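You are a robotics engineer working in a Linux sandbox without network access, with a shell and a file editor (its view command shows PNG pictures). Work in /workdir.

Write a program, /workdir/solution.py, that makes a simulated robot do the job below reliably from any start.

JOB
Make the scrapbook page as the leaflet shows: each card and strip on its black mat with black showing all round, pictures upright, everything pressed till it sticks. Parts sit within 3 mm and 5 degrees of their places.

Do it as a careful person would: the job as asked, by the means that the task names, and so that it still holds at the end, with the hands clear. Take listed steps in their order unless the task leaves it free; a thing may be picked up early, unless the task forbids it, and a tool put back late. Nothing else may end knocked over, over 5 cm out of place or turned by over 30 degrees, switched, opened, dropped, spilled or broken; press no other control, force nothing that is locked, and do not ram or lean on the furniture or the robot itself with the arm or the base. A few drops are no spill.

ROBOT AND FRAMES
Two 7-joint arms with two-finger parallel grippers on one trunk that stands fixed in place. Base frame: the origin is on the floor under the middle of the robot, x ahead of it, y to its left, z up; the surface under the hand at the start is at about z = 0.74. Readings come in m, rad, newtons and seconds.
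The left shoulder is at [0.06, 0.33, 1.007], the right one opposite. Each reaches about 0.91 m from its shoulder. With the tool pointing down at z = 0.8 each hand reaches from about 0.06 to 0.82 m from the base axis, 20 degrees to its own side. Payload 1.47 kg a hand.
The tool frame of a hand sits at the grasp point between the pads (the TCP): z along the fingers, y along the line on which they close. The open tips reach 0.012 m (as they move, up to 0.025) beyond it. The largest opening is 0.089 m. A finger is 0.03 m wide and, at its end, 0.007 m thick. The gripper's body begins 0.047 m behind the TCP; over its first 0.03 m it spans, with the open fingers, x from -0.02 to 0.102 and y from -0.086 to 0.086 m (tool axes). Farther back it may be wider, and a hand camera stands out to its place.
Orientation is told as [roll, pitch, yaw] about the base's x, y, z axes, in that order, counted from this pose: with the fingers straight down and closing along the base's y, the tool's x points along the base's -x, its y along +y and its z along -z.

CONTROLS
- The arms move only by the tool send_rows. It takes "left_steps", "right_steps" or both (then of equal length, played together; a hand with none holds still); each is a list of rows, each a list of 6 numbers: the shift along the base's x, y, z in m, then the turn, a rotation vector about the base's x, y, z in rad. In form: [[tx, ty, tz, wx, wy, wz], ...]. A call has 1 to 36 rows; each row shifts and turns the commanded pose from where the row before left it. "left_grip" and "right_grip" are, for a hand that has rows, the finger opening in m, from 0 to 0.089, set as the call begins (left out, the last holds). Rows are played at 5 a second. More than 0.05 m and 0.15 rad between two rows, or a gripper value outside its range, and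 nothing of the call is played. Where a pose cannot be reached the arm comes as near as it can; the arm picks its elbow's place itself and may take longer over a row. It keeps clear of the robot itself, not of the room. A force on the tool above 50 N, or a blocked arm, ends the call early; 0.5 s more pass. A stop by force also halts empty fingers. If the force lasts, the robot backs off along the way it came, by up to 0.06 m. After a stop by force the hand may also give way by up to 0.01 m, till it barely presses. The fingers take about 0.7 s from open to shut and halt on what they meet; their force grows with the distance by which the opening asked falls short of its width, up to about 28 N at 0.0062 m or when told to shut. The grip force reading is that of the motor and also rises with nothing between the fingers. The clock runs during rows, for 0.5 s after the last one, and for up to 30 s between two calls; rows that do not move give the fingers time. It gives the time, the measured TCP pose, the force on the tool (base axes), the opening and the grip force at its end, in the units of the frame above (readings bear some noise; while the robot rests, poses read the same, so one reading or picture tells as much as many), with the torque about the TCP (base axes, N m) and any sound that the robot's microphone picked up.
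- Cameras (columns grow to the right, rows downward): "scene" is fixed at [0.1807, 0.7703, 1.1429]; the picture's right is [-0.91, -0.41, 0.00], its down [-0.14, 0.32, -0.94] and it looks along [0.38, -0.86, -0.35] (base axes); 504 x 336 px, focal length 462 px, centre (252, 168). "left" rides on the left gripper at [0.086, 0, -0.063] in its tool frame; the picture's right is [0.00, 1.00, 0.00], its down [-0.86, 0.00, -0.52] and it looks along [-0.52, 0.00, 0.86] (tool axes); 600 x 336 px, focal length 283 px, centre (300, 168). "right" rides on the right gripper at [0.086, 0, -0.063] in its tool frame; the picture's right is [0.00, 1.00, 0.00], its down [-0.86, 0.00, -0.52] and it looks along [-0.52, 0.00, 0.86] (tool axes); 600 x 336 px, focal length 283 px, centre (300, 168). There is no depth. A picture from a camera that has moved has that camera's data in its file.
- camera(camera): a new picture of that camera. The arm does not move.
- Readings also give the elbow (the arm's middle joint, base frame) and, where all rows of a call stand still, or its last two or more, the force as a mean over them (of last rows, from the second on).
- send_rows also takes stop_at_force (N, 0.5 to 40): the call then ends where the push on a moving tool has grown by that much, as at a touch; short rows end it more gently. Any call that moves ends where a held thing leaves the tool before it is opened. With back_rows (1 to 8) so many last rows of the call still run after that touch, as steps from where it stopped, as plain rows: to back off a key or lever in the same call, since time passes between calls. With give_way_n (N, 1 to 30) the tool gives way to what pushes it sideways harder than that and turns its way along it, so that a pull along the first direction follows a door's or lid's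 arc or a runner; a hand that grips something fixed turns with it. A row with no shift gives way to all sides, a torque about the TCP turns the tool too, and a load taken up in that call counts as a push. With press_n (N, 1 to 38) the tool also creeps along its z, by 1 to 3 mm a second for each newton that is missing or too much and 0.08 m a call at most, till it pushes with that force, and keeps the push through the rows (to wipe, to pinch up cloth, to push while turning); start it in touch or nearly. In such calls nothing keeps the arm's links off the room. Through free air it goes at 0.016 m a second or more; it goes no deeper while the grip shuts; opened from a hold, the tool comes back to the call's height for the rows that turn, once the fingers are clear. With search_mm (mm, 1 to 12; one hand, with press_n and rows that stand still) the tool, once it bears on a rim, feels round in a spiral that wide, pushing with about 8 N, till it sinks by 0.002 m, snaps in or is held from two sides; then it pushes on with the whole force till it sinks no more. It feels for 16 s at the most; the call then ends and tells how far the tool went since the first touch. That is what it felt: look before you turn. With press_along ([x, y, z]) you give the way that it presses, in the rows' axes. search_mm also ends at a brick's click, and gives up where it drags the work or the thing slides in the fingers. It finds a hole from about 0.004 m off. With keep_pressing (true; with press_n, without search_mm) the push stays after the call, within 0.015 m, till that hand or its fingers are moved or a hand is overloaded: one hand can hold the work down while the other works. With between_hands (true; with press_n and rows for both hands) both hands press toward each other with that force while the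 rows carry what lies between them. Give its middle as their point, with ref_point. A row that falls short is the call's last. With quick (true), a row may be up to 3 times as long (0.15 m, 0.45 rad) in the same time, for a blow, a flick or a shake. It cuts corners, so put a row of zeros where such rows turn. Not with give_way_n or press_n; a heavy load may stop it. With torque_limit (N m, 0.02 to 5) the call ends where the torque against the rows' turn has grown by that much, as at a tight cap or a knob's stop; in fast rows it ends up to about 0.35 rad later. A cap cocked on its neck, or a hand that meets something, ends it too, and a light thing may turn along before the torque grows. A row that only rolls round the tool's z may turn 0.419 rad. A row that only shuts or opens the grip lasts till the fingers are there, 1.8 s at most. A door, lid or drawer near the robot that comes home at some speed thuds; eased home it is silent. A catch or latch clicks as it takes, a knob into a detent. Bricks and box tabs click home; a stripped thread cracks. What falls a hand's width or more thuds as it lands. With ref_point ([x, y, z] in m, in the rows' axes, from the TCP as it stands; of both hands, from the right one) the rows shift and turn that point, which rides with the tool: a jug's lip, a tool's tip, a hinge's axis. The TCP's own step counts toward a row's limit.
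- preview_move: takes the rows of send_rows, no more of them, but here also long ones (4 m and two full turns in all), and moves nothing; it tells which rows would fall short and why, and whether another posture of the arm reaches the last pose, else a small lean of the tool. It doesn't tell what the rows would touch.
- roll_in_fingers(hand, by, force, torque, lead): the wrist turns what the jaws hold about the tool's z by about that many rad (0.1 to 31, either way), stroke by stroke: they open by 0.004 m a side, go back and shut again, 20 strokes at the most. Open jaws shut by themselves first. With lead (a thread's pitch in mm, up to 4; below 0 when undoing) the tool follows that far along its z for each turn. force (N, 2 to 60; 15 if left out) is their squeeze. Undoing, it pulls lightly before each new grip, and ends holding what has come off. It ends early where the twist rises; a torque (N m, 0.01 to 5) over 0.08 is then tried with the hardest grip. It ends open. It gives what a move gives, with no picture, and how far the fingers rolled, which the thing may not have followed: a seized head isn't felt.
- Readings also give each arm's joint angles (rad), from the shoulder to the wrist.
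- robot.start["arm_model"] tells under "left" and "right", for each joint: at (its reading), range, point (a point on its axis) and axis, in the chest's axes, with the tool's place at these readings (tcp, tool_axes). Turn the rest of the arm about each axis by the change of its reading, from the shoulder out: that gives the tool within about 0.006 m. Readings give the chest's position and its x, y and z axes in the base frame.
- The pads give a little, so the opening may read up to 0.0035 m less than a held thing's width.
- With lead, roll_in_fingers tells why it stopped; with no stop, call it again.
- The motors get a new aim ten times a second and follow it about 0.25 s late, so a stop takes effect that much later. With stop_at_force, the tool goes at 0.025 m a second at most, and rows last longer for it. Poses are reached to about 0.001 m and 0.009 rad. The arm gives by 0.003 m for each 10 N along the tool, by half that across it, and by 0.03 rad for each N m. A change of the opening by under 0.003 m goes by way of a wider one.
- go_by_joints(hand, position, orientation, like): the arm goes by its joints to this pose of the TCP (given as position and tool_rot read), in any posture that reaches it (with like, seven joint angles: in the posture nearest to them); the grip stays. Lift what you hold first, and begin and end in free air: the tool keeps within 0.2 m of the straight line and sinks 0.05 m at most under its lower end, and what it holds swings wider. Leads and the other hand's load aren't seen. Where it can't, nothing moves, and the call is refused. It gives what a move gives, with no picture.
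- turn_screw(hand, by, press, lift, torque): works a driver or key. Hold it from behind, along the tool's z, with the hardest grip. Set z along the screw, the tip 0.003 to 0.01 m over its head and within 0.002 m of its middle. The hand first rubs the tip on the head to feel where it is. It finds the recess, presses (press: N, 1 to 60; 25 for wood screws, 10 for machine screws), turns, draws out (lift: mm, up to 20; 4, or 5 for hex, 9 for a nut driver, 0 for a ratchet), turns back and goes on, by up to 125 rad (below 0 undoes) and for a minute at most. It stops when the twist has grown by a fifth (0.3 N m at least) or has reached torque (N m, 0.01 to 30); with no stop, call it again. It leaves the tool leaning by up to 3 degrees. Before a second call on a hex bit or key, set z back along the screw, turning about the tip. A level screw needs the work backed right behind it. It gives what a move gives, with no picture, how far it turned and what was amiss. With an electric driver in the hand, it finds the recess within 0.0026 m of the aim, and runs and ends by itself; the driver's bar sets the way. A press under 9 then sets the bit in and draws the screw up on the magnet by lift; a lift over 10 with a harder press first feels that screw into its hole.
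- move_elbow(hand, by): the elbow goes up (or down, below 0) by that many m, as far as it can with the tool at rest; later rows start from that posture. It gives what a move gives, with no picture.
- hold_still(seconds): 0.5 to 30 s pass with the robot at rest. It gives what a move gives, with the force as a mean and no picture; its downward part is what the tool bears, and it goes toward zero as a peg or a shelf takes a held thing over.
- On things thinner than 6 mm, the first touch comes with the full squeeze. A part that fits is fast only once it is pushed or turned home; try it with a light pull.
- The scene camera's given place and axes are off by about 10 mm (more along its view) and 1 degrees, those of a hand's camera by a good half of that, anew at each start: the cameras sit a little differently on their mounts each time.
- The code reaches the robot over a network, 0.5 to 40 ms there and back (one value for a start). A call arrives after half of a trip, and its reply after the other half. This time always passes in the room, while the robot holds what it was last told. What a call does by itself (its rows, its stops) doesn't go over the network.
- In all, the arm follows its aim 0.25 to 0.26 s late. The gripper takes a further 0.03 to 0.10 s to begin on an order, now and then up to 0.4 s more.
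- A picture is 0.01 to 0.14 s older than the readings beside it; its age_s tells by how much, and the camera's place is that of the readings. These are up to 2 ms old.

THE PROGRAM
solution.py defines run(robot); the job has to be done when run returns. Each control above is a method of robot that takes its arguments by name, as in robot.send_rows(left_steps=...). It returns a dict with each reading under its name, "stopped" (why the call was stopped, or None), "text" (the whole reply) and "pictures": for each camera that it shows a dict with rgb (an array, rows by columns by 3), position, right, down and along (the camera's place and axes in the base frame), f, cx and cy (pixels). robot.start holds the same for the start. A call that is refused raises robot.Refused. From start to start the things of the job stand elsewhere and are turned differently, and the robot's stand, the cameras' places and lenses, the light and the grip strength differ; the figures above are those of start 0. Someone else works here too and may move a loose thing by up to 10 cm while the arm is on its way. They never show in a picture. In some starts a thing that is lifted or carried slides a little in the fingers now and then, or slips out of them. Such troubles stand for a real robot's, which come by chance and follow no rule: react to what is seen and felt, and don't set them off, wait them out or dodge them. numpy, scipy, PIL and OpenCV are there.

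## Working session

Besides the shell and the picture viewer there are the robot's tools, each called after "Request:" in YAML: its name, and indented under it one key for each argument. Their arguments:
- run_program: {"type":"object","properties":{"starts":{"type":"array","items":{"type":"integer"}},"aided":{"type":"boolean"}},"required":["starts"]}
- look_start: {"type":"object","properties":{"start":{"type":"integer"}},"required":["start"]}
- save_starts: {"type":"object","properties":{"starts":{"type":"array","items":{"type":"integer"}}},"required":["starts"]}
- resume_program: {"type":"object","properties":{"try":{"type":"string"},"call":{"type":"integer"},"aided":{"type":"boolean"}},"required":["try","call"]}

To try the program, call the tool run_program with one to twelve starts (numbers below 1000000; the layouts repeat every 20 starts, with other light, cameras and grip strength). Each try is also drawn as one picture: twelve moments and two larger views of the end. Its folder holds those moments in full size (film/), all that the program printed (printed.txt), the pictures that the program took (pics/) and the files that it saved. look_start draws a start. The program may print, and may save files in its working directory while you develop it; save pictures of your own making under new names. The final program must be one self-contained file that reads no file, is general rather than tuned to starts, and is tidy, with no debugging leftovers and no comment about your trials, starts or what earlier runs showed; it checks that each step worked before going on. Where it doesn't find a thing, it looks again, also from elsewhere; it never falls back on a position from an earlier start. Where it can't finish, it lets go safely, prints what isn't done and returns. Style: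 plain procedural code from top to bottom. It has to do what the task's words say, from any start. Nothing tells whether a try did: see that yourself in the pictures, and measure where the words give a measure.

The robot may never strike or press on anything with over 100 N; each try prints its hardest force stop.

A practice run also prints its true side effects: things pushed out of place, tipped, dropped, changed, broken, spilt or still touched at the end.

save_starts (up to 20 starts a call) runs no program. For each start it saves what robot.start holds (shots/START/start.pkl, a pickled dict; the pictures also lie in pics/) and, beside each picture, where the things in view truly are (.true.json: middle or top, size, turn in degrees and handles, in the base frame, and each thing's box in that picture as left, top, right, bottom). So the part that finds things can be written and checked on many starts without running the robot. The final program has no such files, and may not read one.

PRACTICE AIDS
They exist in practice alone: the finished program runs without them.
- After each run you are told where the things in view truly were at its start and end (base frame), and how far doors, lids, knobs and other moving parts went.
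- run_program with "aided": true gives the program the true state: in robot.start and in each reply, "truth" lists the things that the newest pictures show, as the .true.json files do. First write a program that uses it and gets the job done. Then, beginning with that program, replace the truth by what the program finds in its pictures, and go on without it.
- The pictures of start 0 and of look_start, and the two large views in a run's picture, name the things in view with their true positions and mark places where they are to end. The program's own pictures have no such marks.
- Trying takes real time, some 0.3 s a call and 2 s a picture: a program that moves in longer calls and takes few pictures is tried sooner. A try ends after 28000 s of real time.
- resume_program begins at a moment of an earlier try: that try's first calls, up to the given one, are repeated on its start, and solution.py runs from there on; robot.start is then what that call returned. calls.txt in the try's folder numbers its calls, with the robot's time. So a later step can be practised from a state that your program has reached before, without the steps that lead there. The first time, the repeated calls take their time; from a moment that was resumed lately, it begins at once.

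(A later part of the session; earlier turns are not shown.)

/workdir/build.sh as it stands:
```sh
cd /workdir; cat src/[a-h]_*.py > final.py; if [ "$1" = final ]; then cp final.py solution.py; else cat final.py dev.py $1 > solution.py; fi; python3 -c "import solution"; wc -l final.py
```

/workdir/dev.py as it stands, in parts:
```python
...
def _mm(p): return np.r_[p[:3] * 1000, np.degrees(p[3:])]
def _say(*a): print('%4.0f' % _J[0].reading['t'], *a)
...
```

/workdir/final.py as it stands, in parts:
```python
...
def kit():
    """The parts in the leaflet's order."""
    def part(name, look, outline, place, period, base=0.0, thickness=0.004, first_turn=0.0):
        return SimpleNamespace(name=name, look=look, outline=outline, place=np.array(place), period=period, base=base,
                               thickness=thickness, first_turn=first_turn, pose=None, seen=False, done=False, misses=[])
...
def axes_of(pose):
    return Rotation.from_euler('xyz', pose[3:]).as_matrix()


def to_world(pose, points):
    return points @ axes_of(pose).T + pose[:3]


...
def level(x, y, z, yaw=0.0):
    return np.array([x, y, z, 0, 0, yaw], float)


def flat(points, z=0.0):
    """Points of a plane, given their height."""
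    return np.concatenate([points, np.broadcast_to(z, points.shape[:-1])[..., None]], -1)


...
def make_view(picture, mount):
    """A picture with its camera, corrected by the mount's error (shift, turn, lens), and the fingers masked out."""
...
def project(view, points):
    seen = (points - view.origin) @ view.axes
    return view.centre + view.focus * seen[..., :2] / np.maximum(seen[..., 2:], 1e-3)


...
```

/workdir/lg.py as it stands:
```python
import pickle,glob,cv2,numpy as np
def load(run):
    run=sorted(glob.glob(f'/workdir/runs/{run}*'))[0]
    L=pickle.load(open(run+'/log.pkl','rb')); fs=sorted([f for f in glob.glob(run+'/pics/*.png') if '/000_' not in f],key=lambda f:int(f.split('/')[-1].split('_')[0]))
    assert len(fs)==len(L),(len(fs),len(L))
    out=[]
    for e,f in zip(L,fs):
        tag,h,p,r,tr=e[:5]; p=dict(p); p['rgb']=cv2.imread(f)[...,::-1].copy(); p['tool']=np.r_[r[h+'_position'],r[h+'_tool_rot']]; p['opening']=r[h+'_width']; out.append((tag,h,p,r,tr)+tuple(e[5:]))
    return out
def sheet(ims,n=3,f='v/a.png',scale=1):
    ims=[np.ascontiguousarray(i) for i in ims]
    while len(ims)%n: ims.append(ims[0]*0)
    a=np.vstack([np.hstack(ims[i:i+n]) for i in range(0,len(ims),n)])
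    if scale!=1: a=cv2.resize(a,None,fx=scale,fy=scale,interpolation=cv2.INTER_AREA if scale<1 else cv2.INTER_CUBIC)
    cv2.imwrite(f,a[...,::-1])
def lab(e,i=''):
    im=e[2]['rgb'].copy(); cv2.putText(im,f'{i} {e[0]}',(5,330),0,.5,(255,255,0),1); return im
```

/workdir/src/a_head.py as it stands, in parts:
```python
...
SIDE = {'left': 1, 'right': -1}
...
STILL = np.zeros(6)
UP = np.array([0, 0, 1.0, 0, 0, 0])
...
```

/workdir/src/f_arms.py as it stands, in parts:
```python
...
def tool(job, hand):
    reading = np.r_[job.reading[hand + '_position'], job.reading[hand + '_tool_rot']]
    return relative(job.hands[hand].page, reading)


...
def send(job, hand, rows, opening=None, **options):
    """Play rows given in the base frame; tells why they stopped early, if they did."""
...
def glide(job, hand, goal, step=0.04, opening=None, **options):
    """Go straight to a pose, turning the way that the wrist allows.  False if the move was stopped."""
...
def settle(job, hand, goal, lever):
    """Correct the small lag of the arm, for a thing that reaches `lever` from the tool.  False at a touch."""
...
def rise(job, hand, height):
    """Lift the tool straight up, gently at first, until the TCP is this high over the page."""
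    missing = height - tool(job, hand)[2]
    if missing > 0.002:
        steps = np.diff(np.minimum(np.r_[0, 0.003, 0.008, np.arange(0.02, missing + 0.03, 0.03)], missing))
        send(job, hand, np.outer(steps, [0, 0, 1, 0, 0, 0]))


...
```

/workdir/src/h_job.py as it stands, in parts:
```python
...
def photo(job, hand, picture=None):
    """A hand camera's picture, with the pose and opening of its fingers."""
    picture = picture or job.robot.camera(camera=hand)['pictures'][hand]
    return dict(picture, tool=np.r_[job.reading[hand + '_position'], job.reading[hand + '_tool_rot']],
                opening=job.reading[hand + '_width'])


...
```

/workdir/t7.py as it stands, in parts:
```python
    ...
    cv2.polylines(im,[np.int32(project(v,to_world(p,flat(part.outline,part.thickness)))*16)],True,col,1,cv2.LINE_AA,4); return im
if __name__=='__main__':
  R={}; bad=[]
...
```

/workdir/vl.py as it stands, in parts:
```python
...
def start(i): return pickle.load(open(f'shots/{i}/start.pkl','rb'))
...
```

```bash
cd /workdir; grep -v "settle\|pressing" runs/018_start7/out.txt | cut -c1-170 | head -90; grep -c . runs/018_start7/out.txt; grep settle runs/018_start7/out.txt | head -12
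```

```text
  26 learn left True [-5.1 -0.4  7.4  2.5 -3.1  6.8 -1.7] [579.6  89.9 748.    0.   -0.   -0.2]
  61 learn right True [-1.3  5.2 -3.8  0.   3.6  7.4 -0.3] [579.8  91.1 747.8   0.    0.    0. ]
  75   #8 search broad black strip [ 39.  373.9   5.   -0.   -0.   89.8] | [ 40. 374.   6.  90.]
  75   #8 search thin black strip [ 38.8 244.8   5.9   0.    0.   90. ] | [ 40. 245.   6.  90.]
  75   #8 search grey band [ 38.8 305.8   6.8   0.   -0.   90. ] | [ 40. 306.   6.  90.]
  75   #8 search aeroplane [-121.8  345.4    4.5    0.    -0.    -0.3] | [-120.   345.     6.5    0. ]
  75   #8 search compass [-122.   275.3    5.4   -0.    -0.     0.3] | [-120.  275.    6.    0.]
  75   #8 search star [-121.8  205.     4.5   -0.     0.     1.5] | [-119.9  205.     6.5    0. ]
 102   #9 search left mat [   4.5 -332.8    3.5   -0.     0.    -0. ] | [   5. -332.    6.    0.]
 102   #9 search middle mat [-106.  -332.6    3.7    0.1    0.1    0. ] | [-105. -332.    6.    0.]
 102   #9 search right mat [ 115.6 -333.     3.1    0.     0.    -0.1] | [ 115. -332.    6.    0.]
 102   #9 search beach print [ 113.9 -217.8    7.4    0.    -0.     0.2] | [ 115. -218.    6.    0.]
 102   #9 search motto card [   4.4 -217.5    7.9   -0.    -0.     0. ] | [   5. -218.    6.    0.]
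 102   #9 search hills print [-105.2 -217.7    7.5   -0.     0.     0. ] | [-105. -218.    6.    0.]
 118   #10 search orange strip [ 39.1 189.8   6.    0.    0.   89.9] | [ 40. 190.   6.  90.]
 118  plan left mat ('left', (0, False), np.float64(13.1), 'tips', array([-106. , -332.6,    1.2,    0. ,    0. ,   90. ]), '')
 128   #12 pick left mat [-103.9 -332.6    6.1    0.2   -0.     0. ] | [-105. -332.    6.    0.]
 138  picked 0.058 27.7 [  0.3   0.  -18.4   0.4   0.3 -89.8]
 144   #13 lay left mat [ 8.5 90.9 10.8  1.3 -0.4 -1.2] | [ 8. 94. 10.  0.]
 153  laid [ 9.8 94.3 -0. ] tip z 1.1 [0.6, -0.1, 0.3]
 156   #14 check left mat [ 8.8 98.1 -0.4 -0.  -0.   1.2] | [ 9. 98.  0.  1.]
 156  check left mat True off 5.2
 156  plan left mat ('left', (0, False), np.float64(11.7), 'tips', array([ 8.8, 98.1, -0. ,  0. ,  0. , 91.2]), '')
 164   #16 pick left mat [ 8.5 99.2 -1.  -0.1  0.1  1.1] | [ 9. 98.  0.  1.]
 173  picked 0.058 27.9 [ -0.5   0.  -22.5  -0.1   0.1 -90. ]
 175   #17 lay left mat [ 9.  93.3  4.8  0.2 -0.1 -0. ] | [ 9. 94.  6.  0.]
 178  laid [10.3 93.7 -0. ] tip z 1.2 [-0.2, 0.2, -0.5]
 182   #18 check left mat [10.6 94.1 -0.3 -0.1 -0.  -0.2] | [11. 94.  0.  0.]
 182  check left mat True off 0.8
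 196   #19 check left mat [10.6 94.2 -0.6 -0.1 -0.1 -0.2] | [11. 94.  0.  0.]
 196  check left mat True off 0.9
 196 == done left mat [ 0.6  0.2 -0.6 -0.1 -0.1 -0.2]
 196  plan middle mat ('right', (6, False), np.float64(12.5), 'tips', array([   4.5, -332.8,    1. ,    0. ,    0. ,  -90. ]), '')
 206   #21 pick middle mat [   5.2 -331.8    6.5    0.1   -0.     0. ] | [   5. -332.    6.    0.]
 216  picked 0.0581 27.6 [  0.5   0.  -18.5  -0.1  -0.2  90.1]
 220   #22 lay middle mat [10.6 -1.4  5.9  0.1 -0.4  0.1] | [11. -1.  7.  0.]
 225  laid [ 9.6  0.1 -0.2] tip z 0.6 [-0.1, 0.3, 0.2]
 229   #23 check middle mat [10.3 -0.2 -0.5  0.1  0.  -0.1] | [10.  0.  0.  0.]
 229  check middle mat True off 0.5
 242   #24 check middle mat [10.4 -0.3 -0.8  0.1  0.1 -0.3] | [10.  0.  0.  0.]
 242  check middle mat True off 0.9
 242 == done middle mat [ 0.4 -0.3 -0.8  0.1  0.1 -0.3]
 242  plan right mat ('right', (6, False), np.float64(12.1), 'tips', array([ 115.6, -333. ,    0.6,    0. ,    0. ,  -90.1]), '')
 249   #26 pick right mat [ 116.3 -332.5    7.3    0.1   -0.    -0.1] | [ 115. -332.    6.    0.]
 259  picked 0.0579 27.3 [  0.5   0.  -19.3   0.2  -0.   89.9]
 263   #27 lay right mat [ 11.1 -95.2   4.8   0.2  -0.3   0. ] | [ 11. -95.   5.   0.]
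 270  laid [ 10.4 -94.1  -0. ] tip z 0.9 [-0.9, -0.7, -0.3]
 274   #28 check right mat [ 10.6 -93.5  -0.5   0.1   0.    0.2] | [ 10. -93.   0.   0.]
 274  check right mat True off 1.1
 288   #29 check right mat [ 10.7 -93.6  -0.8   0.1   0.    0.2] | [ 11. -93.   0.   0.]
 288  check right mat True off 1.1
 288 == done right mat [ 0.7  0.4 -0.8  0.1  0.   0.2]
 288  plan broad black strip ('left', (4, False), np.float64(11.7), 'tips', array([  4. , 374. ,   2.4,   0. ,   0. ,  -0.2]), '')
 300   #31 pick broad black strip [ 39.4 374.    6.4   0.2   0.   90.1] | [ 40. 374.   6.  90.]
 312  picked 0.042 27.1 [ 35.7  -0.  -22.9   0.2   0.   90.1]
 318   #32 lay broad black strip [-69.8  -0.    6.2   0.    0.6  -0.4] | [-71.   1.   7.   0.]
 329  laid [-70.4  -0.2   0. ] tip z 1.8 [-0.2, 0.2, 0.0]
 332   #33 check broad black strip [-71.1   0.6  -0.6   0.    0.    0.2] | [-71.   1.   0.   0.]
 332  check broad black strip True off 1.6
 371   #34 check broad black strip [-71.1   0.5  -0.8   0.    0.    0.2] | [-71.   1.   0.   0.]
 371  check broad black strip True off 1.6
 371 == done broad black strip [-1.1  0.5 -0.8  0.   0.   0.2]
 371  plan thin black strip ('left', (0, False), np.float64(12.6), 'tips', array([  73.8,  244.8,    3.4,    0. ,    0. , -180. ]), '')
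 379   #36 pick thin black strip None | [ 40. 245.   6.  90.]
 379  PICK FAILED 0.089 0.1 None
 386  refind True [580.1  90.1 747.4   0.   -0.   -0.6]
 390   #38 search thin black strip [ 36.7 245.2   6.   -0.    0.   90.3] | [ 40. 245.   6.  90.]
 390  plan thin black strip ('left', (0, False), np.float64(12.6), 'tips', array([  71.7,  245.4,    3.5,    0. ,    0. , -179.7]), '')
 397   #40 pick thin black strip [ 36.6 245.    7.5  -0.5   0.   90.4] | [ 40. 245.   6.  90.]
 406  picked 0.03 27.3 [ 34.9   0.  -23.2  -0.3  -0.2 -90. ]
 411   #41 lay thin black strip [83.7 -1.8  4.7  0.1 -0.3 -0.1] | [84. -1.  5.  0.] tilt 1
 419  laid [85.7  0.2 -0. ] tip z 0.8 [-0.5, 0.6, -0.3]
 423   #42 check thin black strip [86.1  1.6 -0.3 -0.  -0.  -0.4] | [86.  1.  0.  0.]
 423  check thin black strip True off 1.9
 462   #43 check thin black strip [86.   1.7 -0.3 -0.  -0.  -0.4] | [86.  1.  0.  0.]
 462  check thin black strip True off 2.0
 462 == done thin black strip [ 0.   1.7 -0.3 -0.  -0.  -0.4]
 462  plan beach print ('right', (6, False), np.float64(9.3), 'tips', array([ 113.9, -217.8,    4.8,    0. ,    0. ,  -89.8]), 'RELAY [-70.   60.    3.3   0.    0.    0. 
 473   #45 pick beach print None | [ 115. -218.    6.    0.]
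 473  PICK FAILED 0.0887 0.0 None
 479  refind True [580.6  90.6 747.8  -0.    0.   -0.1]
 486   #47 search beach print [ 114.6 -216.7    8.5    0.     0.     0.1] | [ 115. -218.    6.    0.]
 486  plan beach print ('right', (6, False), np.float64(9.3), 'tips', array([ 114.6, -216.7,    6. ,    0. ,    0. ,  -89.9]), 'RELAY [-70.   60.    3.3   0.    0.    0. 
 492   #49 pick beach print [ 114.9 -216.1    9.7    0.2   -0.     0. ] | [ 115. -218.    6.    0.]
 500  picked 0.0511 27.4 [  0.1   0.  -18.7   0.1  -0.1  90.2]
 505   #50 lay beach print [-71.6  59.7   7.1  -0.6  -0.3   0.1] | [-70.  58.   6.   0.] tilt 1
 511  laid [-70.   58.2  -0.4] tip z 3.7 [-0.4, -0.3, 1.1]
 515   #51 check beach print [-69.2  57.3   4.   -0.1   0.   -0.5] | [-69.  58.   4.  -1.]
 515  check beach print True off 88.2
 515  plan beach print ('left', (0, False), np.float64(10.1), 'tips', array([-69.2,  57.3,   1.5,   0. ,   0. ,  89.5]), '')
249
 133    settle True  [ 0.1 -0.1  0.3  0.3]
 148    settle True  [-0.3 -0.3  0.1 -0.1]
 153    settle True  [ 0.4  0.3 -0.3 -0. ]
 168    settle True  [-0.1 -0.2  0.1  0. ]
 177    settle True  [ 0.5 -0.1  0.3 -0. ]
 178    settle True  [-0.4 -0.3  0.4 -0. ]
 211    settle True  [-0.2  0.1  0.4 -0.1]
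 224    settle True  [ 0.4 -0.3 -0.5  0.1]
 225    settle True  [-0.1 -0.4 -0.6 -0.2]
 254    settle True  [-0.  -0.3 -0.7  0.1]
 268    settle True  [ 0.3  0.4  0.1 -0. ]
 270    settle True  [ 0.1  0.5 -0.1 -0. ]
```

```bash
cd /workdir; grep -v "settle\|pressing\|check .* off" runs/018_start7/out.txt | cut -c1-150 | sed -n 68,135p
```

```text
 473   #45 pick beach print None | [ 115. -218.    6.    0.]
 473  PICK FAILED 0.0887 0.0 None
 479  refind True [580.6  90.6 747.8  -0.    0.   -0.1]
 486   #47 search beach print [ 114.6 -216.7    8.5    0.     0.     0.1] | [ 115. -218.    6.    0.]
 486  plan beach print ('right', (6, False), np.float64(9.3), 'tips', array([ 114.6, -216.7,    6. ,    0. ,    0. ,  -89.9]), 'RELAY [-70.   60.    3
 492   #49 pick beach print [ 114.9 -216.1    9.7    0.2   -0.     0. ] | [ 115. -218.    6.    0.]
 500  picked 0.0511 27.4 [  0.1   0.  -18.7   0.1  -0.1  90.2]
 505   #50 lay beach print [-71.6  59.7   7.1  -0.6  -0.3   0.1] | [-70.  58.   6.   0.] tilt 1
 511  laid [-70.   58.2  -0.4] tip z 3.7 [-0.4, -0.3, 1.1]
 515   #51 check beach print [-69.2  57.3   4.   -0.1   0.   -0.5] | [-69.  58.   4.  -1.]
 515  plan beach print ('left', (0, False), np.float64(10.1), 'tips', array([-69.2,  57.3,   1.5,   0. ,   0. ,  89.5]), '')
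 524   #53 pick beach print [-68.5  57.6   5.8   0.1  -0.1  -0.8] | [-69.  58.   4.  -1.]
 534  picked 0.0506 27.3 [  0.4   0.  -20.5   0.2  -0.2 -90.2]
 536   #54 lay beach print [ 9.  92.7  8.9  0.3 -0.   0.1] | [10. 92.  9.  0.]
 544  laid [10.3 93.3  0.1] tip z 6.4 [0.1, -0.4, 1.2]
 548   #55 check beach print [10.6 94.8  6.   0.1 -0.   0. ] | [11. 94.  8.  0.]
 561   #56 check beach print [10.9 94.   7.2  0.1  0.   0. ] | [11. 94.  8.  0.]
 561 == done beach print [0.9 0.  3.2 0.1 0.  0. ]
 561  plan motto card ('right', (6, False), np.float64(10.9), 'tips', array([   4.4, -217.5,    5.4,    0. ,    0. ,  -90. ]), '')
 571   #58 pick motto card None | [   6. -217.    6.    0.]
 571  PICK FAILED 0.0887 0.1 None
 576  refind True [578.   91.6 747.5  -0.    0.    0.2]
 583   #60 search motto card [   6.1 -218.4    7.8    0.    -0.    -0.2] | [   6. -217.    6.    0.]
 583  plan motto card ('right', (6, False), np.float64(10.9), 'tips', array([   6.1, -218.4,    5.3,    0. ,    0. ,  -90.2]), '')
 586   #62 pick motto card [   7.1 -218.2    6.8    0.    -0.    -0.1] | [   6. -217.    6.    0.]
 597  picked 0.0508 27.4 [ -0.2   0.  -21.4   0.1  -0.   90. ]
 600   #63 lay motto card [ 8.6  1.1  8.4 -0.3  0.   0. ] | [9. 1. 8. 0.]
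 608  laid [10.2  1.   0.1] tip z 6.7 [-0.3, -0.3, 0.6]
 612   #64 check motto card [10.3 -0.1  5.8 -0.1  0.  -0.1] | [11.  1.  8.  0.]
 626   #65 check motto card [10.2  0.5  7.1 -0.2  0.  -0. ] | [11.  1.  8.  0.]
 626 == done motto card [ 0.2  0.5  3.1 -0.2  0.  -0. ]
 626  plan hills print ('right', (6, False), np.float64(10.2), 'tips', array([-105.2, -217.7,    5. ,    0. ,    0. ,  -90. ]), '')
 634   #67 pick hills print [-103.4 -217.5    5.4   -0.     0.     0.1] | [-104. -218.    6.    0.]
 644  picked 0.0505 27.5 [ -1.9   0.  -20.6  -0.    0.1  89.9]
 647   #68 lay hills print [ 10.3 -93.4  10.5  -0.5  -0.3   0. ] | [ 10. -93.  11.   0.]
 654  laid [ 10.3 -93.6   0. ] tip z 4.7 [0.1, 0.2, 1.0]
 658   #69 check hills print None | [ 10. -93.   6.   0.] tilt 4
 660   #70 check hills print None | [ 10. -93.   6.   0.] tilt 4
 663  refind True [579.5  90.7 747.7  -0.    0.    0. ]
 669   #72 search hills print [ 10.1 -93.9   4.4   0.1  -0.   -0.3] | [ 10. -93.   6.   0.] tilt 4
 682   #73 check hills print None | [ 10. -94.   6.   0.] tilt 4
 685   #74 check hills print None | [ 10. -94.   6.   0.] tilt 4
 689   #75 search hills print [  9.9 -94.7   3.7   0.1  -0.   -0.1] | [ 10. -94.   6.   0.] tilt 4
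 702   #76 check hills print None | [  9. -94.   6.  -1.] tilt 4
 704   #77 check hills print None | [  9. -94.   6.  -1.] tilt 4
 708   #78 search hills print [  9.2 -94.1   3.5   0.1  -0.   -0.3] | [  9. -94.   6.  -1.] tilt 4
 721   #79 check hills print None | [  9. -94.   6.  -1.] tilt 4
 723   #80 check hills print None | [  9. -94.   6.  -1.] tilt 4
 727   #81 search hills print [ 10.3 -93.3   6.3   0.1  -0.   -1.2] | [  9. -94.   6.  -1.] tilt 4
 740   #82 check hills print None | [  9. -93.   6.  -1.] tilt 4
 743   #83 check hills print None | [  9. -93.   6.  -1.] tilt 4
 754   #84 search hills print [ 13.2 -91.9  12.    4.7   0.2  -0.6] | [  9. -93.   6.  -1.] tilt 4
 754  plan hills print ('left', (0, True), np.float64(10.1), 'tips', array([ 13.2, -91.7,   9.5,   0.2,  -4.7,  89.3]), '')
 762   #86 pick hills print [ 13.3 -92.9   9.4   4.3   0.1  -0.8] | [  9. -93.   6.  -1.] tilt 4
 774  picked 0.0508 27.8 [ -0.8   0.  -20.7  -0.2   0.1 -90.3]
 776   #87 lay hills print [  7.2 -93.6   8.3  -0.   -0.2   0.6] | [  7. -94.   8.   0.] tilt 1
 784  laid [ 10.4 -94.   -0.1] tip z 6.6 [-0.9, 0.5, 0.8]
 788   #88 check hills print None | [ 10. -94.   6.   0.] tilt 4
 790   #89 check hills print None | [ 10. -94.   6.   0.] tilt 4
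 794  refind True [578.9  89.6 747.9   0.    0.   -0.2]
 803   #91 search hills print [ 10.5 -95.2   4.4   0.1  -0.   -0.4] | [ 10. -94.   6.   0.] tilt 4
 818   #92 check hills print None | [ 11. -95.   6.   0.] tilt 4
 821   #93 check hills print None | [ 11. -95.   6.   0.] tilt 4
 825   #94 search hills print [ 11.  -94.6   3.9   0.1  -0.   -0. ] | [ 11. -95.   6.   0.] tilt 4
 839   #95 check hills print None | [ 10. -95.   6.  -1.] tilt 4
 842   #96 check hills print None | [ 10. -95.   6.  -1.] tilt 4
 846   #97 search hills print [ 10.  -95.7   4.6   0.1  -0.   -0.5] | [ 10. -95.   6.  -1.] tilt 4
 846  plan hills print ('right', (6, False), np.float64(10.2), 'tips', array([ 10. , -95.7,   3.3,   0. ,   0. , -90.5]), '')
```

```bash
cd /workdir; cat > l2.py <<'E'
import pickle,glob,cv2,numpy as np,sys
from lg import sheet
from final import *
np.set_printoptions(precision=1,suppress=True,linewidth=170)
def mm(p): return None if p is None else np.r_[p[:3]*1000,np.degrees(p[3:])]
def load2(run):
    run=sorted(glob.glob(f'/workdir/runs/{run}*'))[0]
    L=pickle.load(open(run+'/log2.pkl','rb')); fs=sorted([f for f in glob.glob(run+'/pics/*.png') if '/000_' not in f],key=lambda f:int(f.split('/')[-1].split('_')[0]))
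    assert len(fs)==len(L),(len(fs),len(L))
    return [SimpleNamespace(tag=e[0],hand=e[1],pic=dict(e[2],rgb=cv2.imread(f)[...,::-1].copy()),mount=e[3],page=e[4],truth=e[5],t=e[6]) for e,f in zip(L,fs)]
def pview(e,page=None):
    v=make_view(e.pic,e.mount); pg=e.page if page is None else page
    v.origin,v.axes=(v.origin-pg[:3])@axes_of(pg),axes_of(pg).T@v.axes; return v
def draw(v,part,p,im=None,col=(255,255,0)):
    im=v.rgb.copy() if im is None else im
    cv2.polylines(im,[np.int32(project(v,to_world(p,flat(part.outline,part.thickness)))*16)],True,col,1,cv2.LINE_AA,4); return im
K={p.name.split()[0]:p for p in kit()}
if __name__=='__main__':
    L=load2(sys.argv[1]); ims=[]
    for i in map(int,sys.argv[2:]):
        im=np.clip(L[i].pic['rgb']*1.25,0,255).astype('u1'); cv2.putText(im,f'{i} {L[i].tag} {L[i].hand} {L[i].t:.0f}',(5,330),0,.6,(255,255,0),1); ims.append(im)
    sheet(ims,3,scale=.8 if len(ims)>3 else 1)
E
python3 l2.py 018 13 35 36 44 45 50 53 54 55
```

```text
(no output)
```

View /workdir/v/a.png

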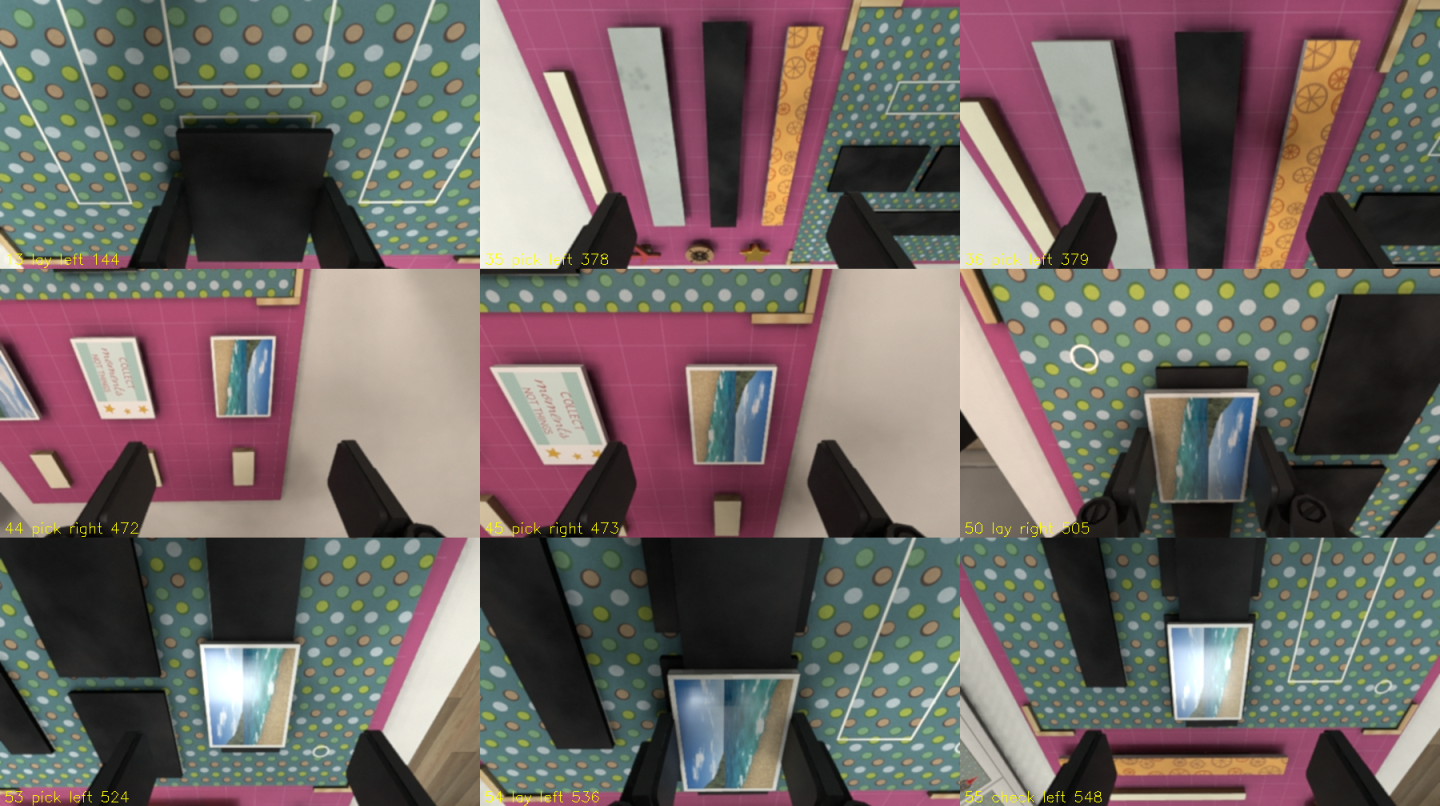

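```bash
cd /workdir; python3 - <<'E'
from l2 import *
L=load2('018')
for i in list(range(33,35))+list(range(50,57))+[63,64,65,68,69,87,88,len(L)-1]:
    print(i,L[i].tag,L[i].t,[(t['name'][:7],t['centre'],t['yaw'],t['tilt']) for t in L[i].truth if any(k in t['name'] for k in ('broad','beach'))])
E
grep -n "^ 5[0-3][0-9]\|^ 3[3-7][0-9]" runs/018_start7/out.txt | cut -c1-120| grep "settle\|pressing\|STOP\|SOUND"; awk -F'[ :]+' '1' runs/018_start7/calls.txt | grep -n " 5[0-3][0-9]\.\| 5[0-3][0-9] " | cut -c1-150 | head -40
```

```text
33 check 332.5 [('small b', [0.695, -0.128, 0.756], -90.0, 0), ('broad b', [0.509, 0.091, 0.75], -90.0, 0)]
34 check 371.1 [('small b', [0.695, -0.128, 0.756], -90.0, 0), ('broad b', [0.509, 0.091, 0.75], -90.0, 0)]
50 lay 504.6 [('small b', [0.51, 0.148, 0.756], -90.0, 1), ('broad b', [0.509, 0.09, 0.75], -90.0, 0)]
51 check 514.9 [('small b', [0.511, 0.147, 0.754], -91.0, 0), ('broad b', [0.509, 0.09, 0.75], -90.0, 0)]
52 pick 523.2 [('small b', [0.511, 0.147, 0.754], -91.0, 0), ('broad b', [0.509, 0.09, 0.75], -90.0, 0)]
53 pick 524.2 [('small b', [0.511, 0.147, 0.754], -91.0, 0), ('broad b', [0.509, 0.09, 0.75], -90.0, 0)]
54 lay 536.4 [('small b', [0.589, 0.182, 0.759], -90.0, 0), ('broad b', [0.587, 0.126, 0.755], -89.0, 0)]
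55 check 548.0 [('small b', [0.59, 0.183, 0.758], -90.0, 0), ('broad b', [0.588, 0.127, 0.754], -89.0, 0)]
56 check 561.3 [('small b', [0.59, 0.183, 0.758], -90.0, 0), ('broad b', [0.588, 0.127, 0.754], -89.0, 0)]
63 lay 600.3 [('small b', [0.59, 0.183, 0.758], -90.0, 0), ('broad b', [0.588, 0.127, 0.754], -89.0, 0)]
64 check 611.8 [('small b', [0.591, 0.182, 0.758], -90.0, 0), ('broad b', [0.589, 0.126, 0.754], -90.0, 0)]
65 check 625.9 [('small b', [0.591, 0.182, 0.758], -90.0, 0), ('broad b', [0.589, 0.126, 0.754], -90.0, 0)]
68 lay 647.1 [('small b', [0.591, 0.182, 0.758], -90.0, 0), ('broad b', [0.589, 0.126, 0.754], -90.0, 0)]
69 check 657.5 [('small b', [0.591, 0.182, 0.758], -90.0, 0), ('broad b', [0.589, 0.126, 0.754], -90.0, 0)]
87 lay 776.5 [('small b', [0.59, 0.181, 0.758], -91.0, 0), ('broad b', [0.587, 0.125, 0.754], -90.0, 0)]
88 check 787.7 [('small b', [0.59, 0.181, 0.758], -91.0, 0), ('broad b', [0.587, 0.125, 0.754], -90.0, 0)]
133 search 1083.0 [('small b', [0.593, 0.178, 0.76], -88.0, 1), ('broad b', [0.593, 0.122, 0.755], -88.0, 1)]
78: 343    pressing [-0.4, 0.5, 15.4]
79: 356    pressing [-1.5, 0.7, 14.8]
80: 367    pressing [-0.1, 0.7, 14.8]
115: 508    settle True  [-0.1  0.3  0.   0.1]
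116: 511    settle False  [ 1.8 -0.   0.9 -0.4]
122: 528    settle True  [ 0.2  0.3  0.4 -0.1]
328:328 500.5 s send_rows
329:329 503.0 s send_rows
330:330 504.6 s send_rows
331:331 504.6 s camera
332:332 506.0 s send_rows
333:333 506.7 s send_rows
334:334 507.4 s send_rows
335:335 508.2 s send_rows
336:336 509.8 s send_rows
337:337 510.6 s send_rows
338:338 511.4 s send_rows
339:339 512.7 s send_rows
340:340 514.0 s send_rows
341:341 514.9 s send_rows
342:342 514.9 s camera
343:343 517.6 s send_rows
344:344 520.4 s go_by_joints
345:345 522.1 s go_by_joints
346:346 523.2 s send_rows
347:347 523.3 s camera
348:348 524.2 s send_rows
349:349 524.2 s camera
350:350 525.7 s send_rows
351:351 526.8 s send_rows
352:352 527.5 s send_rows
353:353 528.3 s send_rows
354:354 530.8 s send_rows
355:355 532.4 s send_rows
356:356 533.7 s send_rows
357:357 534.8 s send_rows
358:358 536.4 s send_rows
359:359 536.4 s camera
360:360 537.8 s send_rows
361:361 538.5 s send_rows
362:362 539.3 s send_rows
```

```bash
cd /workdir; cat > xlib.py <<'E'

def _resume(robot, run, start):
    import glob
    L = _pickle.load(open(glob.glob('/workdir/runs/%s*' % run)[0] + '/log2.pkl', 'rb'))
    hands = {h: SimpleNamespace(page=[e[4] for e in L if e[1] == h][-1], mount=[e[3] for e in L if e[1] == h][-1], mosaic=None, parked=False) for h in SIDE}
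    model = _pickle.load(open('/workdir/shots/%d/start.pkl' % start, 'rb'))['arm_model']
    class R:
        Refused = robot.Refused; start = {'arm_model': model}
        def __getattr__(s, n): return getattr(robot, n)
    job = SimpleNamespace(robot=R(), reading=robot.hold_still(seconds=.5), hands=hands, parts=kit(), risers=[]); _J[0] = job
    for h in SIDE: hands[h].parked = job.reading[h + '_position'][2] > 1.0
    return job
def _tr(job, h, *keys):
    photo(job, h)
    _say('   truth', [(t['name'][:9], t['centre'], t['yaw'], t['tilt']) for t in _TR[0] if any(k in t['name'] for k in keys)])
def _F(job, h): return np.array(job.reading[h + '_ft_force'])
def _pull(job, h, n=14, d=.0005):
    out = []
    for k in range(n):
        send(job, h, [UP * d, STILL, STILL]); out.append('%.1f:%.1f' % (tool(job, h)[2] * 1e3, _F(job, h)[2]))
    _say('   pull', *out)
E
cat > x1.py <<'E'
exec(open('/workdir/xlib.py').read())
def _run(robot):
    job = _resume(robot, '018', 7); h = 'right'
    _tr(job, h, 'beach', 'broad'); _say(_mm(tool(job, h)), _F(job, h)); z0 = tool(job, h)
    send(job, h, [UP * .001]); send(job, h, [STILL] * 3, .057); job.reading = job.robot.hold_still(seconds=15); _tr(job, h, 'beach', 'broad')
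    g = z0 - UP * .0018; settle(job, h, g, 0); _say(_mm(tool(job, h)), _F(job, h))
    send(job, h, [STILL] * 4, .043); _say('closed', _F(job, h)); _pull(job, h, 10); rise(job, h, .04); _tr(job, h, 'beach', 'broad')
    for force in (2, 4, 6, 9, 15):
        glide(job, h, g + UP * .003, .002); glide(job, h, g - UP * .003, .0005, stop_at_force=1.5)
        send(job, h, [STILL] * 10, press_n=force); _say('pressed in hand', force, _F(job, h), _mm(tool(job, h)))
        _pull(job, h, 14, .0007); rise(job, h, .04); _tr(job, h, 'beach', 'broad')
        if [t for t in _TR[0] if 'broad' in t['name']][0]['centre'][2] > .753: break
E
sh build.sh x1.py
```

```text
1003 final.py
```

Request:
resume_program:
  try: "018_start7"
  call: 331
  aided: true

```text
start 7: the program ran to its end; ended at 652 s after 118 calls; force stops 0; side effects: lay beach is still touched; picture: runs/019_start7/film.png
truly, at the start (base frame, m): thin black strip middle [0.62, 0.335, 0.756], turned 0.0 degrees; orange pattern strip middle [0.62, 0.28, 0.756], turned 0.0 degrees; small black mat middle [0.695, -0.242, 0.756], turned -90.0 degrees; small beach print middle [0.695, -0.128, 0.756], turned -90.0 degrees; small black mat middle [0.585, -0.242, 0.756], turned -90.0 degrees; motto card middle [0.585, -0.128, 0.756], turned -90.0 degrees; small black mat middle [0.475, -0.242, 0.756], turned -90.0 degrees; small hills print middle [0.475, -0.128, 0.756], turned -90.0 degrees; broad black strip middle [0.62, 0.464, 0.756], turned 0.0 degrees; grey marbled band middle [0.62, 0.396, 0.756], turned 0.0 degrees; gold chipboard star middle [0.462, 0.295, 0.757], turned -90.0 degrees; brown chipboard compass middle [0.46, 0.365, 0.756], turned -90.0 degrees; red chipboard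 aeroplane middle [0.46, 0.435, 0.757], turned -90.0 degrees; polka-dot album page middle [0.58, 0.09, 0.747], turned -90.0 degrees; pink project board middle [0.58, 0.09, 0.747], turned -90.0 degrees
truly, at the end (base frame, m): thin black strip middle [0.664, 0.09, 0.75], turned -90.0 degrees; orange pattern strip middle [0.62, 0.28, 0.756], turned 0.0 degrees; small beach print middle [0.508, 0.146, 0.765], turned -90.0 degrees; small black mat middle [0.589, 0.089, 0.75], turned -90.0 degrees; motto card middle [0.585, -0.128, 0.756], turned -90.0 degrees; small black mat middle [0.59, 0.183, 0.75], turned -90.0 degrees; broad black strip middle [0.507, 0.09, 0.75], turned -90.0 degrees; grey marbled band middle [0.62, 0.396, 0.756], turned 0.0 degrees; gold chipboard star middle [0.462, 0.295, 0.757], turned -90.0 degrees; brown chipboard compass middle [0.46, 0.365, 0.756], turned -90.0 degrees; red chipboard aeroplane middle [0.46, 0.435, 0.757], turned -90.0 degrees; polka-dot album page middle [0.579, 0.089, 0.747], turned -90.0 degrees; pink project board middle [0.58, 0.09, 0.747], turned -90.0 degrees; scrapbook page leaflet middle [0.882, 0.201, 0.873], turned -91.0 degrees
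 652    truth [('small bea', [0.508, 0.146, 0.765], -90.0, 0), ('broad bla', [0.507, 0.09, 0.75], -90.0, 0)]
```

```bash
cd /workdir; cat $(ls -d runs/* | tail -1)/out.txt | cut -c1-220
```

```text
 499    truth [('small bea', [0.509, 0.148, 0.756], -90.0, 0), ('broad bla', [0.508, 0.091, 0.75], -90.0, 0)]
 499 [-70.8  61.   30.6   0.1   0.1 -90.3] [ 0.1  0.9 -0.5]
 516    truth [('small bea', [0.51, 0.146, 0.754], -91.0, 0), ('broad bla', [0.508, 0.091, 0.75], -90.0, 0)]
 520    settle True  [-0.   0.2 -0.5  0. ]
 520 [-70.6  61.   28.3   0.1   0.1 -90.3] [-0.2  0.   1. ]
 521 closed [-0.1 -0.9 -0.7]
 532    pull 28.5:-0.1 29.1:-0.3 29.2:0.8 30.4:-0.5 31.5:-0.5 31.4:-0.3 31.4:-0.6 32.6:0.1 32.6:-0.8 33.4:0.3
 534    truth [('small bea', [0.51, 0.146, 0.765], -90.0, 0), ('broad bla', [0.508, 0.091, 0.75], -90.0, 0)]
 540 pressed in hand 2 [-0.3  0.7  1.5] [-70.6  61.4  28.2   0.1   0.  -90.3]
 556    pull 28.2:0.0 28.3:0.9 29.2:-1.2 30.3:0.1 31.2:0.2 31.2:-0.2 31.4:-0.2 32.3:0.0 33.6:-0.4 34.5:-0.2 34.5:0.1 36.0:-0.4 36.9:1.0 36.9:0.2
 557    truth [('small bea', [0.508, 0.147, 0.766], -90.0, 0), ('broad bla', [0.508, 0.091, 0.75], -90.0, 0)]
 564    pressing [-2.6, -2.0, 3.8]
 564 pressed in hand 4 [-2.6 -2.   3.8] [-69.7  59.3  28.3   0.1   0.  -90.3]
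 580    pull 28.4:3.4 28.4:1.0 28.2:0.5 29.2:0.7 29.2:-0.1 30.5:0.3 31.3:0.2 32.1:0.2 32.0:0.3 33.2:0.6 33.2:0.1 32.9:0.5 34.6:0.4 35.4:-0.2
 581    truth [('small bea', [0.511, 0.144, 0.766], -90.0, 0), ('broad bla', [0.507, 0.092, 0.75], -90.0, 0)]
 587    pressing [-2.7, -3.1, 6.4]
 587 pressed in hand 6 [-2.7 -3.1  6.4] [-71.8  61.1  28.2   0.1   0.  -90.3]
 603    pull 28.3:4.2 28.3:3.5 28.3:2.5 28.3:2.2 28.3:1.3 28.3:0.2 29.3:0.7 30.5:0.2 31.2:0.5 31.0:-0.1 32.3:0.3 33.5:0.6 33.4:0.2 35.5:0.4
 604    truth [('small bea', [0.509, 0.146, 0.765], -90.0, 0), ('broad bla', [0.507, 0.092, 0.75], -90.0, 0)]
 610    pressing [-3.6, -2.3, 8.8]
 610 pressed in hand 9 [-3.6 -2.3  8.8] [-71.3  61.6  28.1   0.1   0.1 -90.3]
 626    pull 28.1:7.5 28.1:6.3 28.2:5.1 28.2:3.9 28.2:2.7 28.2:2.8 28.2:2.7 28.2:0.3 28.4:-0.1 28.6:0.2 29.5:-0.9 30.6:-0.3 30.5:-0.1 31.5:0.4
 627    truth [('small bea', [0.51, 0.146, 0.766], -90.0, 0), ('broad bla', [0.507, 0.091, 0.75], -90.0, 0)]
 634    pressing [-2.6, -2.6, 15.7]
 634 pressed in hand 15 [-2.6 -2.6 15.7] [-70.2  63.7  27.8   0.2   0.2 -90.3]
 650    pull 27.7:12.6 27.7:13.6 27.7:11.8 27.7:9.8 27.7:9.4 27.7:9.4 27.7:8.2 27.8:7.0 27.8:4.9 27.8:4.0 27.8:3.8 27.8:1.9 27.9:1.1 27.9:1.8
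 652    truth [('small bea', [0.508, 0.146, 0.765], -90.0, 0), ('broad bla', [0.507, 0.09, 0.75], -90.0, 0)]
```

```bash
cd /workdir; cat > x1.py <<'E'
exec(open('/workdir/xlib.py').read())
def _run(robot):
    job = _resume(robot, '018', 7); h = 'left'
    _tr(job, h, 'beach', 'broad'); _say(_mm(tool(job, h)), _F(job, h), job.reading[h+'_width']); z0 = tool(job, h)
    _pull(job, h, 24, .0007); _tr(job, h, 'beach', 'broad'); rise(job, h, .04); _tr(job, h, 'beach', 'broad')
E
sh build.sh x1.py
```

```text
1003 final.py
```

Request:
resume_program:
  try: "018_start7"
  call: 355
  aided: true

```text
start 7: the program ran to its end; ended at 554 s after 28 calls; force stops 0; side effects: lay beach is still touched; picture: runs/020_start7/film.png
truly, at the start (base frame, m): thin black strip middle [0.62, 0.335, 0.756], turned 0.0 degrees; orange pattern strip middle [0.62, 0.28, 0.756], turned 0.0 degrees; small black mat middle [0.695, -0.242, 0.756], turned -90.0 degrees; small beach print middle [0.695, -0.128, 0.756], turned -90.0 degrees; small black mat middle [0.585, -0.242, 0.756], turned -90.0 degrees; motto card middle [0.585, -0.128, 0.756], turned -90.0 degrees; small black mat middle [0.475, -0.242, 0.756], turned -90.0 degrees; small hills print middle [0.475, -0.128, 0.756], turned -90.0 degrees; broad black strip middle [0.62, 0.464, 0.756], turned 0.0 degrees; grey marbled band middle [0.62, 0.396, 0.756], turned 0.0 degrees; gold chipboard star middle [0.462, 0.295, 0.757], turned -90.0 degrees; brown chipboard compass middle [0.46, 0.365, 0.756], turned -90.0 degrees; red chipboard aeroplane middle [0.46, 0.435, 0.757], turned -90.0 degrees; polka-dot album page middle [0.58, 0.09, 0.747], turned -90.0 degrees; pink project board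 middle [0.58, 0.09, 0.747], turned -90.0 degrees
truly, at the end (base frame, m): thin black strip middle [0.666, 0.091, 0.75], turned -91.0 degrees; orange pattern strip middle [0.62, 0.28, 0.756], turned 0.0 degrees; small beach print middle [0.51, 0.149, 0.771], turned -90.0 degrees; small black mat middle [0.591, 0.09, 0.75], turned -91.0 degrees; small black mat middle [0.592, 0.184, 0.75], turned -90.0 degrees; small hills print middle [0.475, -0.128, 0.756], turned -90.0 degrees; broad black strip middle [0.507, 0.092, 0.75], turned -90.0 degrees; grey marbled band middle [0.62, 0.396, 0.756], turned 0.0 degrees; gold chipboard star middle [0.462, 0.295, 0.757], turned -90.0 degrees; brown chipboard compass middle [0.46, 0.365, 0.756], turned -90.0 degrees; red chipboard aeroplane middle [0.46, 0.435, 0.757], turned -90.0 degrees; polka-dot album page middle [0.581, 0.09, 0.747], turned -90.0 degrees; pink project board middle [0.58, 0.09, 0.747], turned -90.0 degrees; scrapbook page leaflet middle [0.882, 0.201, 0.873], turned -91.0 degrees
 554    truth [('small bea', [0.51, 0.149, 0.771], -90.0, 0), ('broad bla', [0.507, 0.092, 0.75], -90.0, 0)]
```

```bash
cd /workdir; cat $(ls -d runs/* | tail -1)/out.txt | cut -c1-320
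```

```text
 527    truth [('small bea', [0.51, 0.148, 0.754], -90.0, 0), ('broad bla', [0.507, 0.091, 0.75], -90.0, 0)]
 527 [-69.2  56.6  29.5   0.4   0.3  89.9] [0.7 0.8 0.5] 0.0515
 554    pull 29.5:-0.8 29.5:0.0 30.4:-0.6 31.4:0.0 32.5:0.3 33.4:0.4 33.3:-0.2 34.3:-0.9 34.2:0.1 35.7:0.5 36.8:-0.7 36.8:0.7 38.8:-0.6 38.7:0.1 38.7:-0.7 39.8:-0.7 40.6:-0.2 41.6:-0.2 42.8:0.4 42.9:0.7 44.0:0.7 44.9:0.5 44.9:-0.6 45.9:-0.2
 554    truth [('small bea', [0.51, 0.149, 0.771], -90.0, 0), ('broad bla', [0.507, 0.092, 0.75], -90.0, 0)]
 554    truth [('small bea', [0.51, 0.149, 0.771], -90.0, 0), ('broad bla', [0.507, 0.092, 0.75], -90.0, 0)]
```

```bash
cd /workdir; python3 - <<'E'
from l2 import *
L=load2('018')
for h in SIDE:
    last=None; out=[]
    for i,e in enumerate(L):
        if e.hand==h and (last is None or abs(e.page-last).max()>0): out.append('%d:%.1f,%.1f,%.1f,%.1f'%(i,*((e.page-level(.58,.09,.748))*1000)[[0,1,2,5]])); last=e.page
    print(h,*out)
for i in (50,53,54): print(i,L[i].pic['tool'],mm(L[i].pic['tool']),L[i].pic['opening'])
for r in ('019','020'):
    for e in load2(r)[:2]: print(r,mm(e.pic['tool']))
E
python3 l2.py 018 51 54 55
```

```text
left 0:-2.0,0.0,0.0,0.0 8:-0.4,-0.1,0.0,-3.8 14:-1.0,-0.1,-0.2,-3.8 15:-1.2,-0.8,0.1,-5.1 18:-0.6,-0.2,0.5,-4.0 19:-0.8,0.0,0.2,-3.9 30:-0.9,-0.4,0.1,-4.7 33:-1.3,-0.6,-0.1,-3.4 34:-0.7,-0.5,0.0,-4.6 35:0.5,-0.9,0.3,-4.3 38:0.1,0.1,-0.6,-10.8 42:-0.0,0.2,-0.5,-5.8 43:-0.2,0.1,0.1,-4.6 52:-0.1,-1.0,-0.8,2.0 55:-1.3,-0.6,0.2,-3.8 56:-1.6,-0.5,-0.2,-4.1 84:-4.8,-0.5,-2.2,-0.4 88:-0.5,-0.4,-0.1,-4.4 89:-0.6,-0.0,0.3,-4.2 90:-0.6,-0.4,-0.0,-4.3 111:-0.8,-1.4,-0.8,-5.0 114:-0.7,0.1,0.0,-4.6 115:-0.6,-0.5,0.5,-4.9 116:-0.7,0.3,-1.8,-4.6 123:-0.7,-0.7,-3.5,-4.9
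right 4:-2.0,0.0,0.0,0.0 9:-0.2,1.1,-0.2,0.8 23:-0.2,1.2,0.2,-0.8 24:0.3,1.4,0.8,-0.7 25:-0.7,0.6,-1.0,1.2 28:0.1,1.4,-0.2,-0.4 29:-0.2,1.1,-0.1,-0.5 44:-0.5,2.0,-1.2,-6.7 47:0.6,0.6,-0.2,-0.9 51:1.0,0.2,-0.2,-1.4 57:0.9,1.0,0.9,-0.0 60:-2.0,1.6,-0.5,3.6 64:-0.7,0.4,0.0,0.4 65:-1.6,-0.2,-1.5,1.2 66:-0.9,0.6,-0.4,0.5 69:-0.9,0.6,-0.1,0.7 70:-0.5,0.8,-0.0,0.3 71:-0.1,1.3,0.6,0.6 72:-0.5,0.7,-0.3,0.7 74:-0.7,0.7,-0.3,0.8 75:-0.5,0.7,0.3,0.9 77:-0.7,0.5,-0.0,1.0 78:-0.1,0.9,1.0,0.3 80:-0.6,0.6,-0.2,0.9 81:-1.2,-0.5,-2.8,0.8 83:-0.5,1.6,0.8,1.6 91:-1.1,1.1,-0.7,1.2 93:-1.0,0.8,0.0,0.9 94:-1.3,0.6,0.1,-0.0 96:0.4,1.9,1.6,0.1 97:-0.7,1.0,-0.5,0.9 101:-0.4,1.1,-0.2,0.5 105:-0.4,1.1,-0.3,0.7 106:-0.9,0.9,-0.1,-0.4 107:-0.1,1.4,0.8,-0.9 108:0.0,0.3,-0.3,-1.2 117:-0.1,-0.2,1.8,-1.3 121:0.0,-0.7,-2.0,-1.6
50 [ 0.5  0.2  0.8  0.  -0.  -1.6] [509.5 151.1 776.6   0.2  -0.4 -90.2] 0.0511
53 [0.5 0.1 0.8 0.  0.  1.6] [511.6 144.7 805.5   0.    0.   89.7] 0.0885
54 [0.6 0.2 0.8 0.  0.  1.6] [588.8 181.9 778.2   0.3   0.1  90. ] 0.0506Traceback (most recent call last):
  File "<stdin>", line 10, in <module>
  File "/workdir/l2.py", line 9, in load2
    assert len(fs)==len(L),(len(fs),len(L))
           ^^^^^^^^^^^^^^^
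AssertionError: (9, 8)
```

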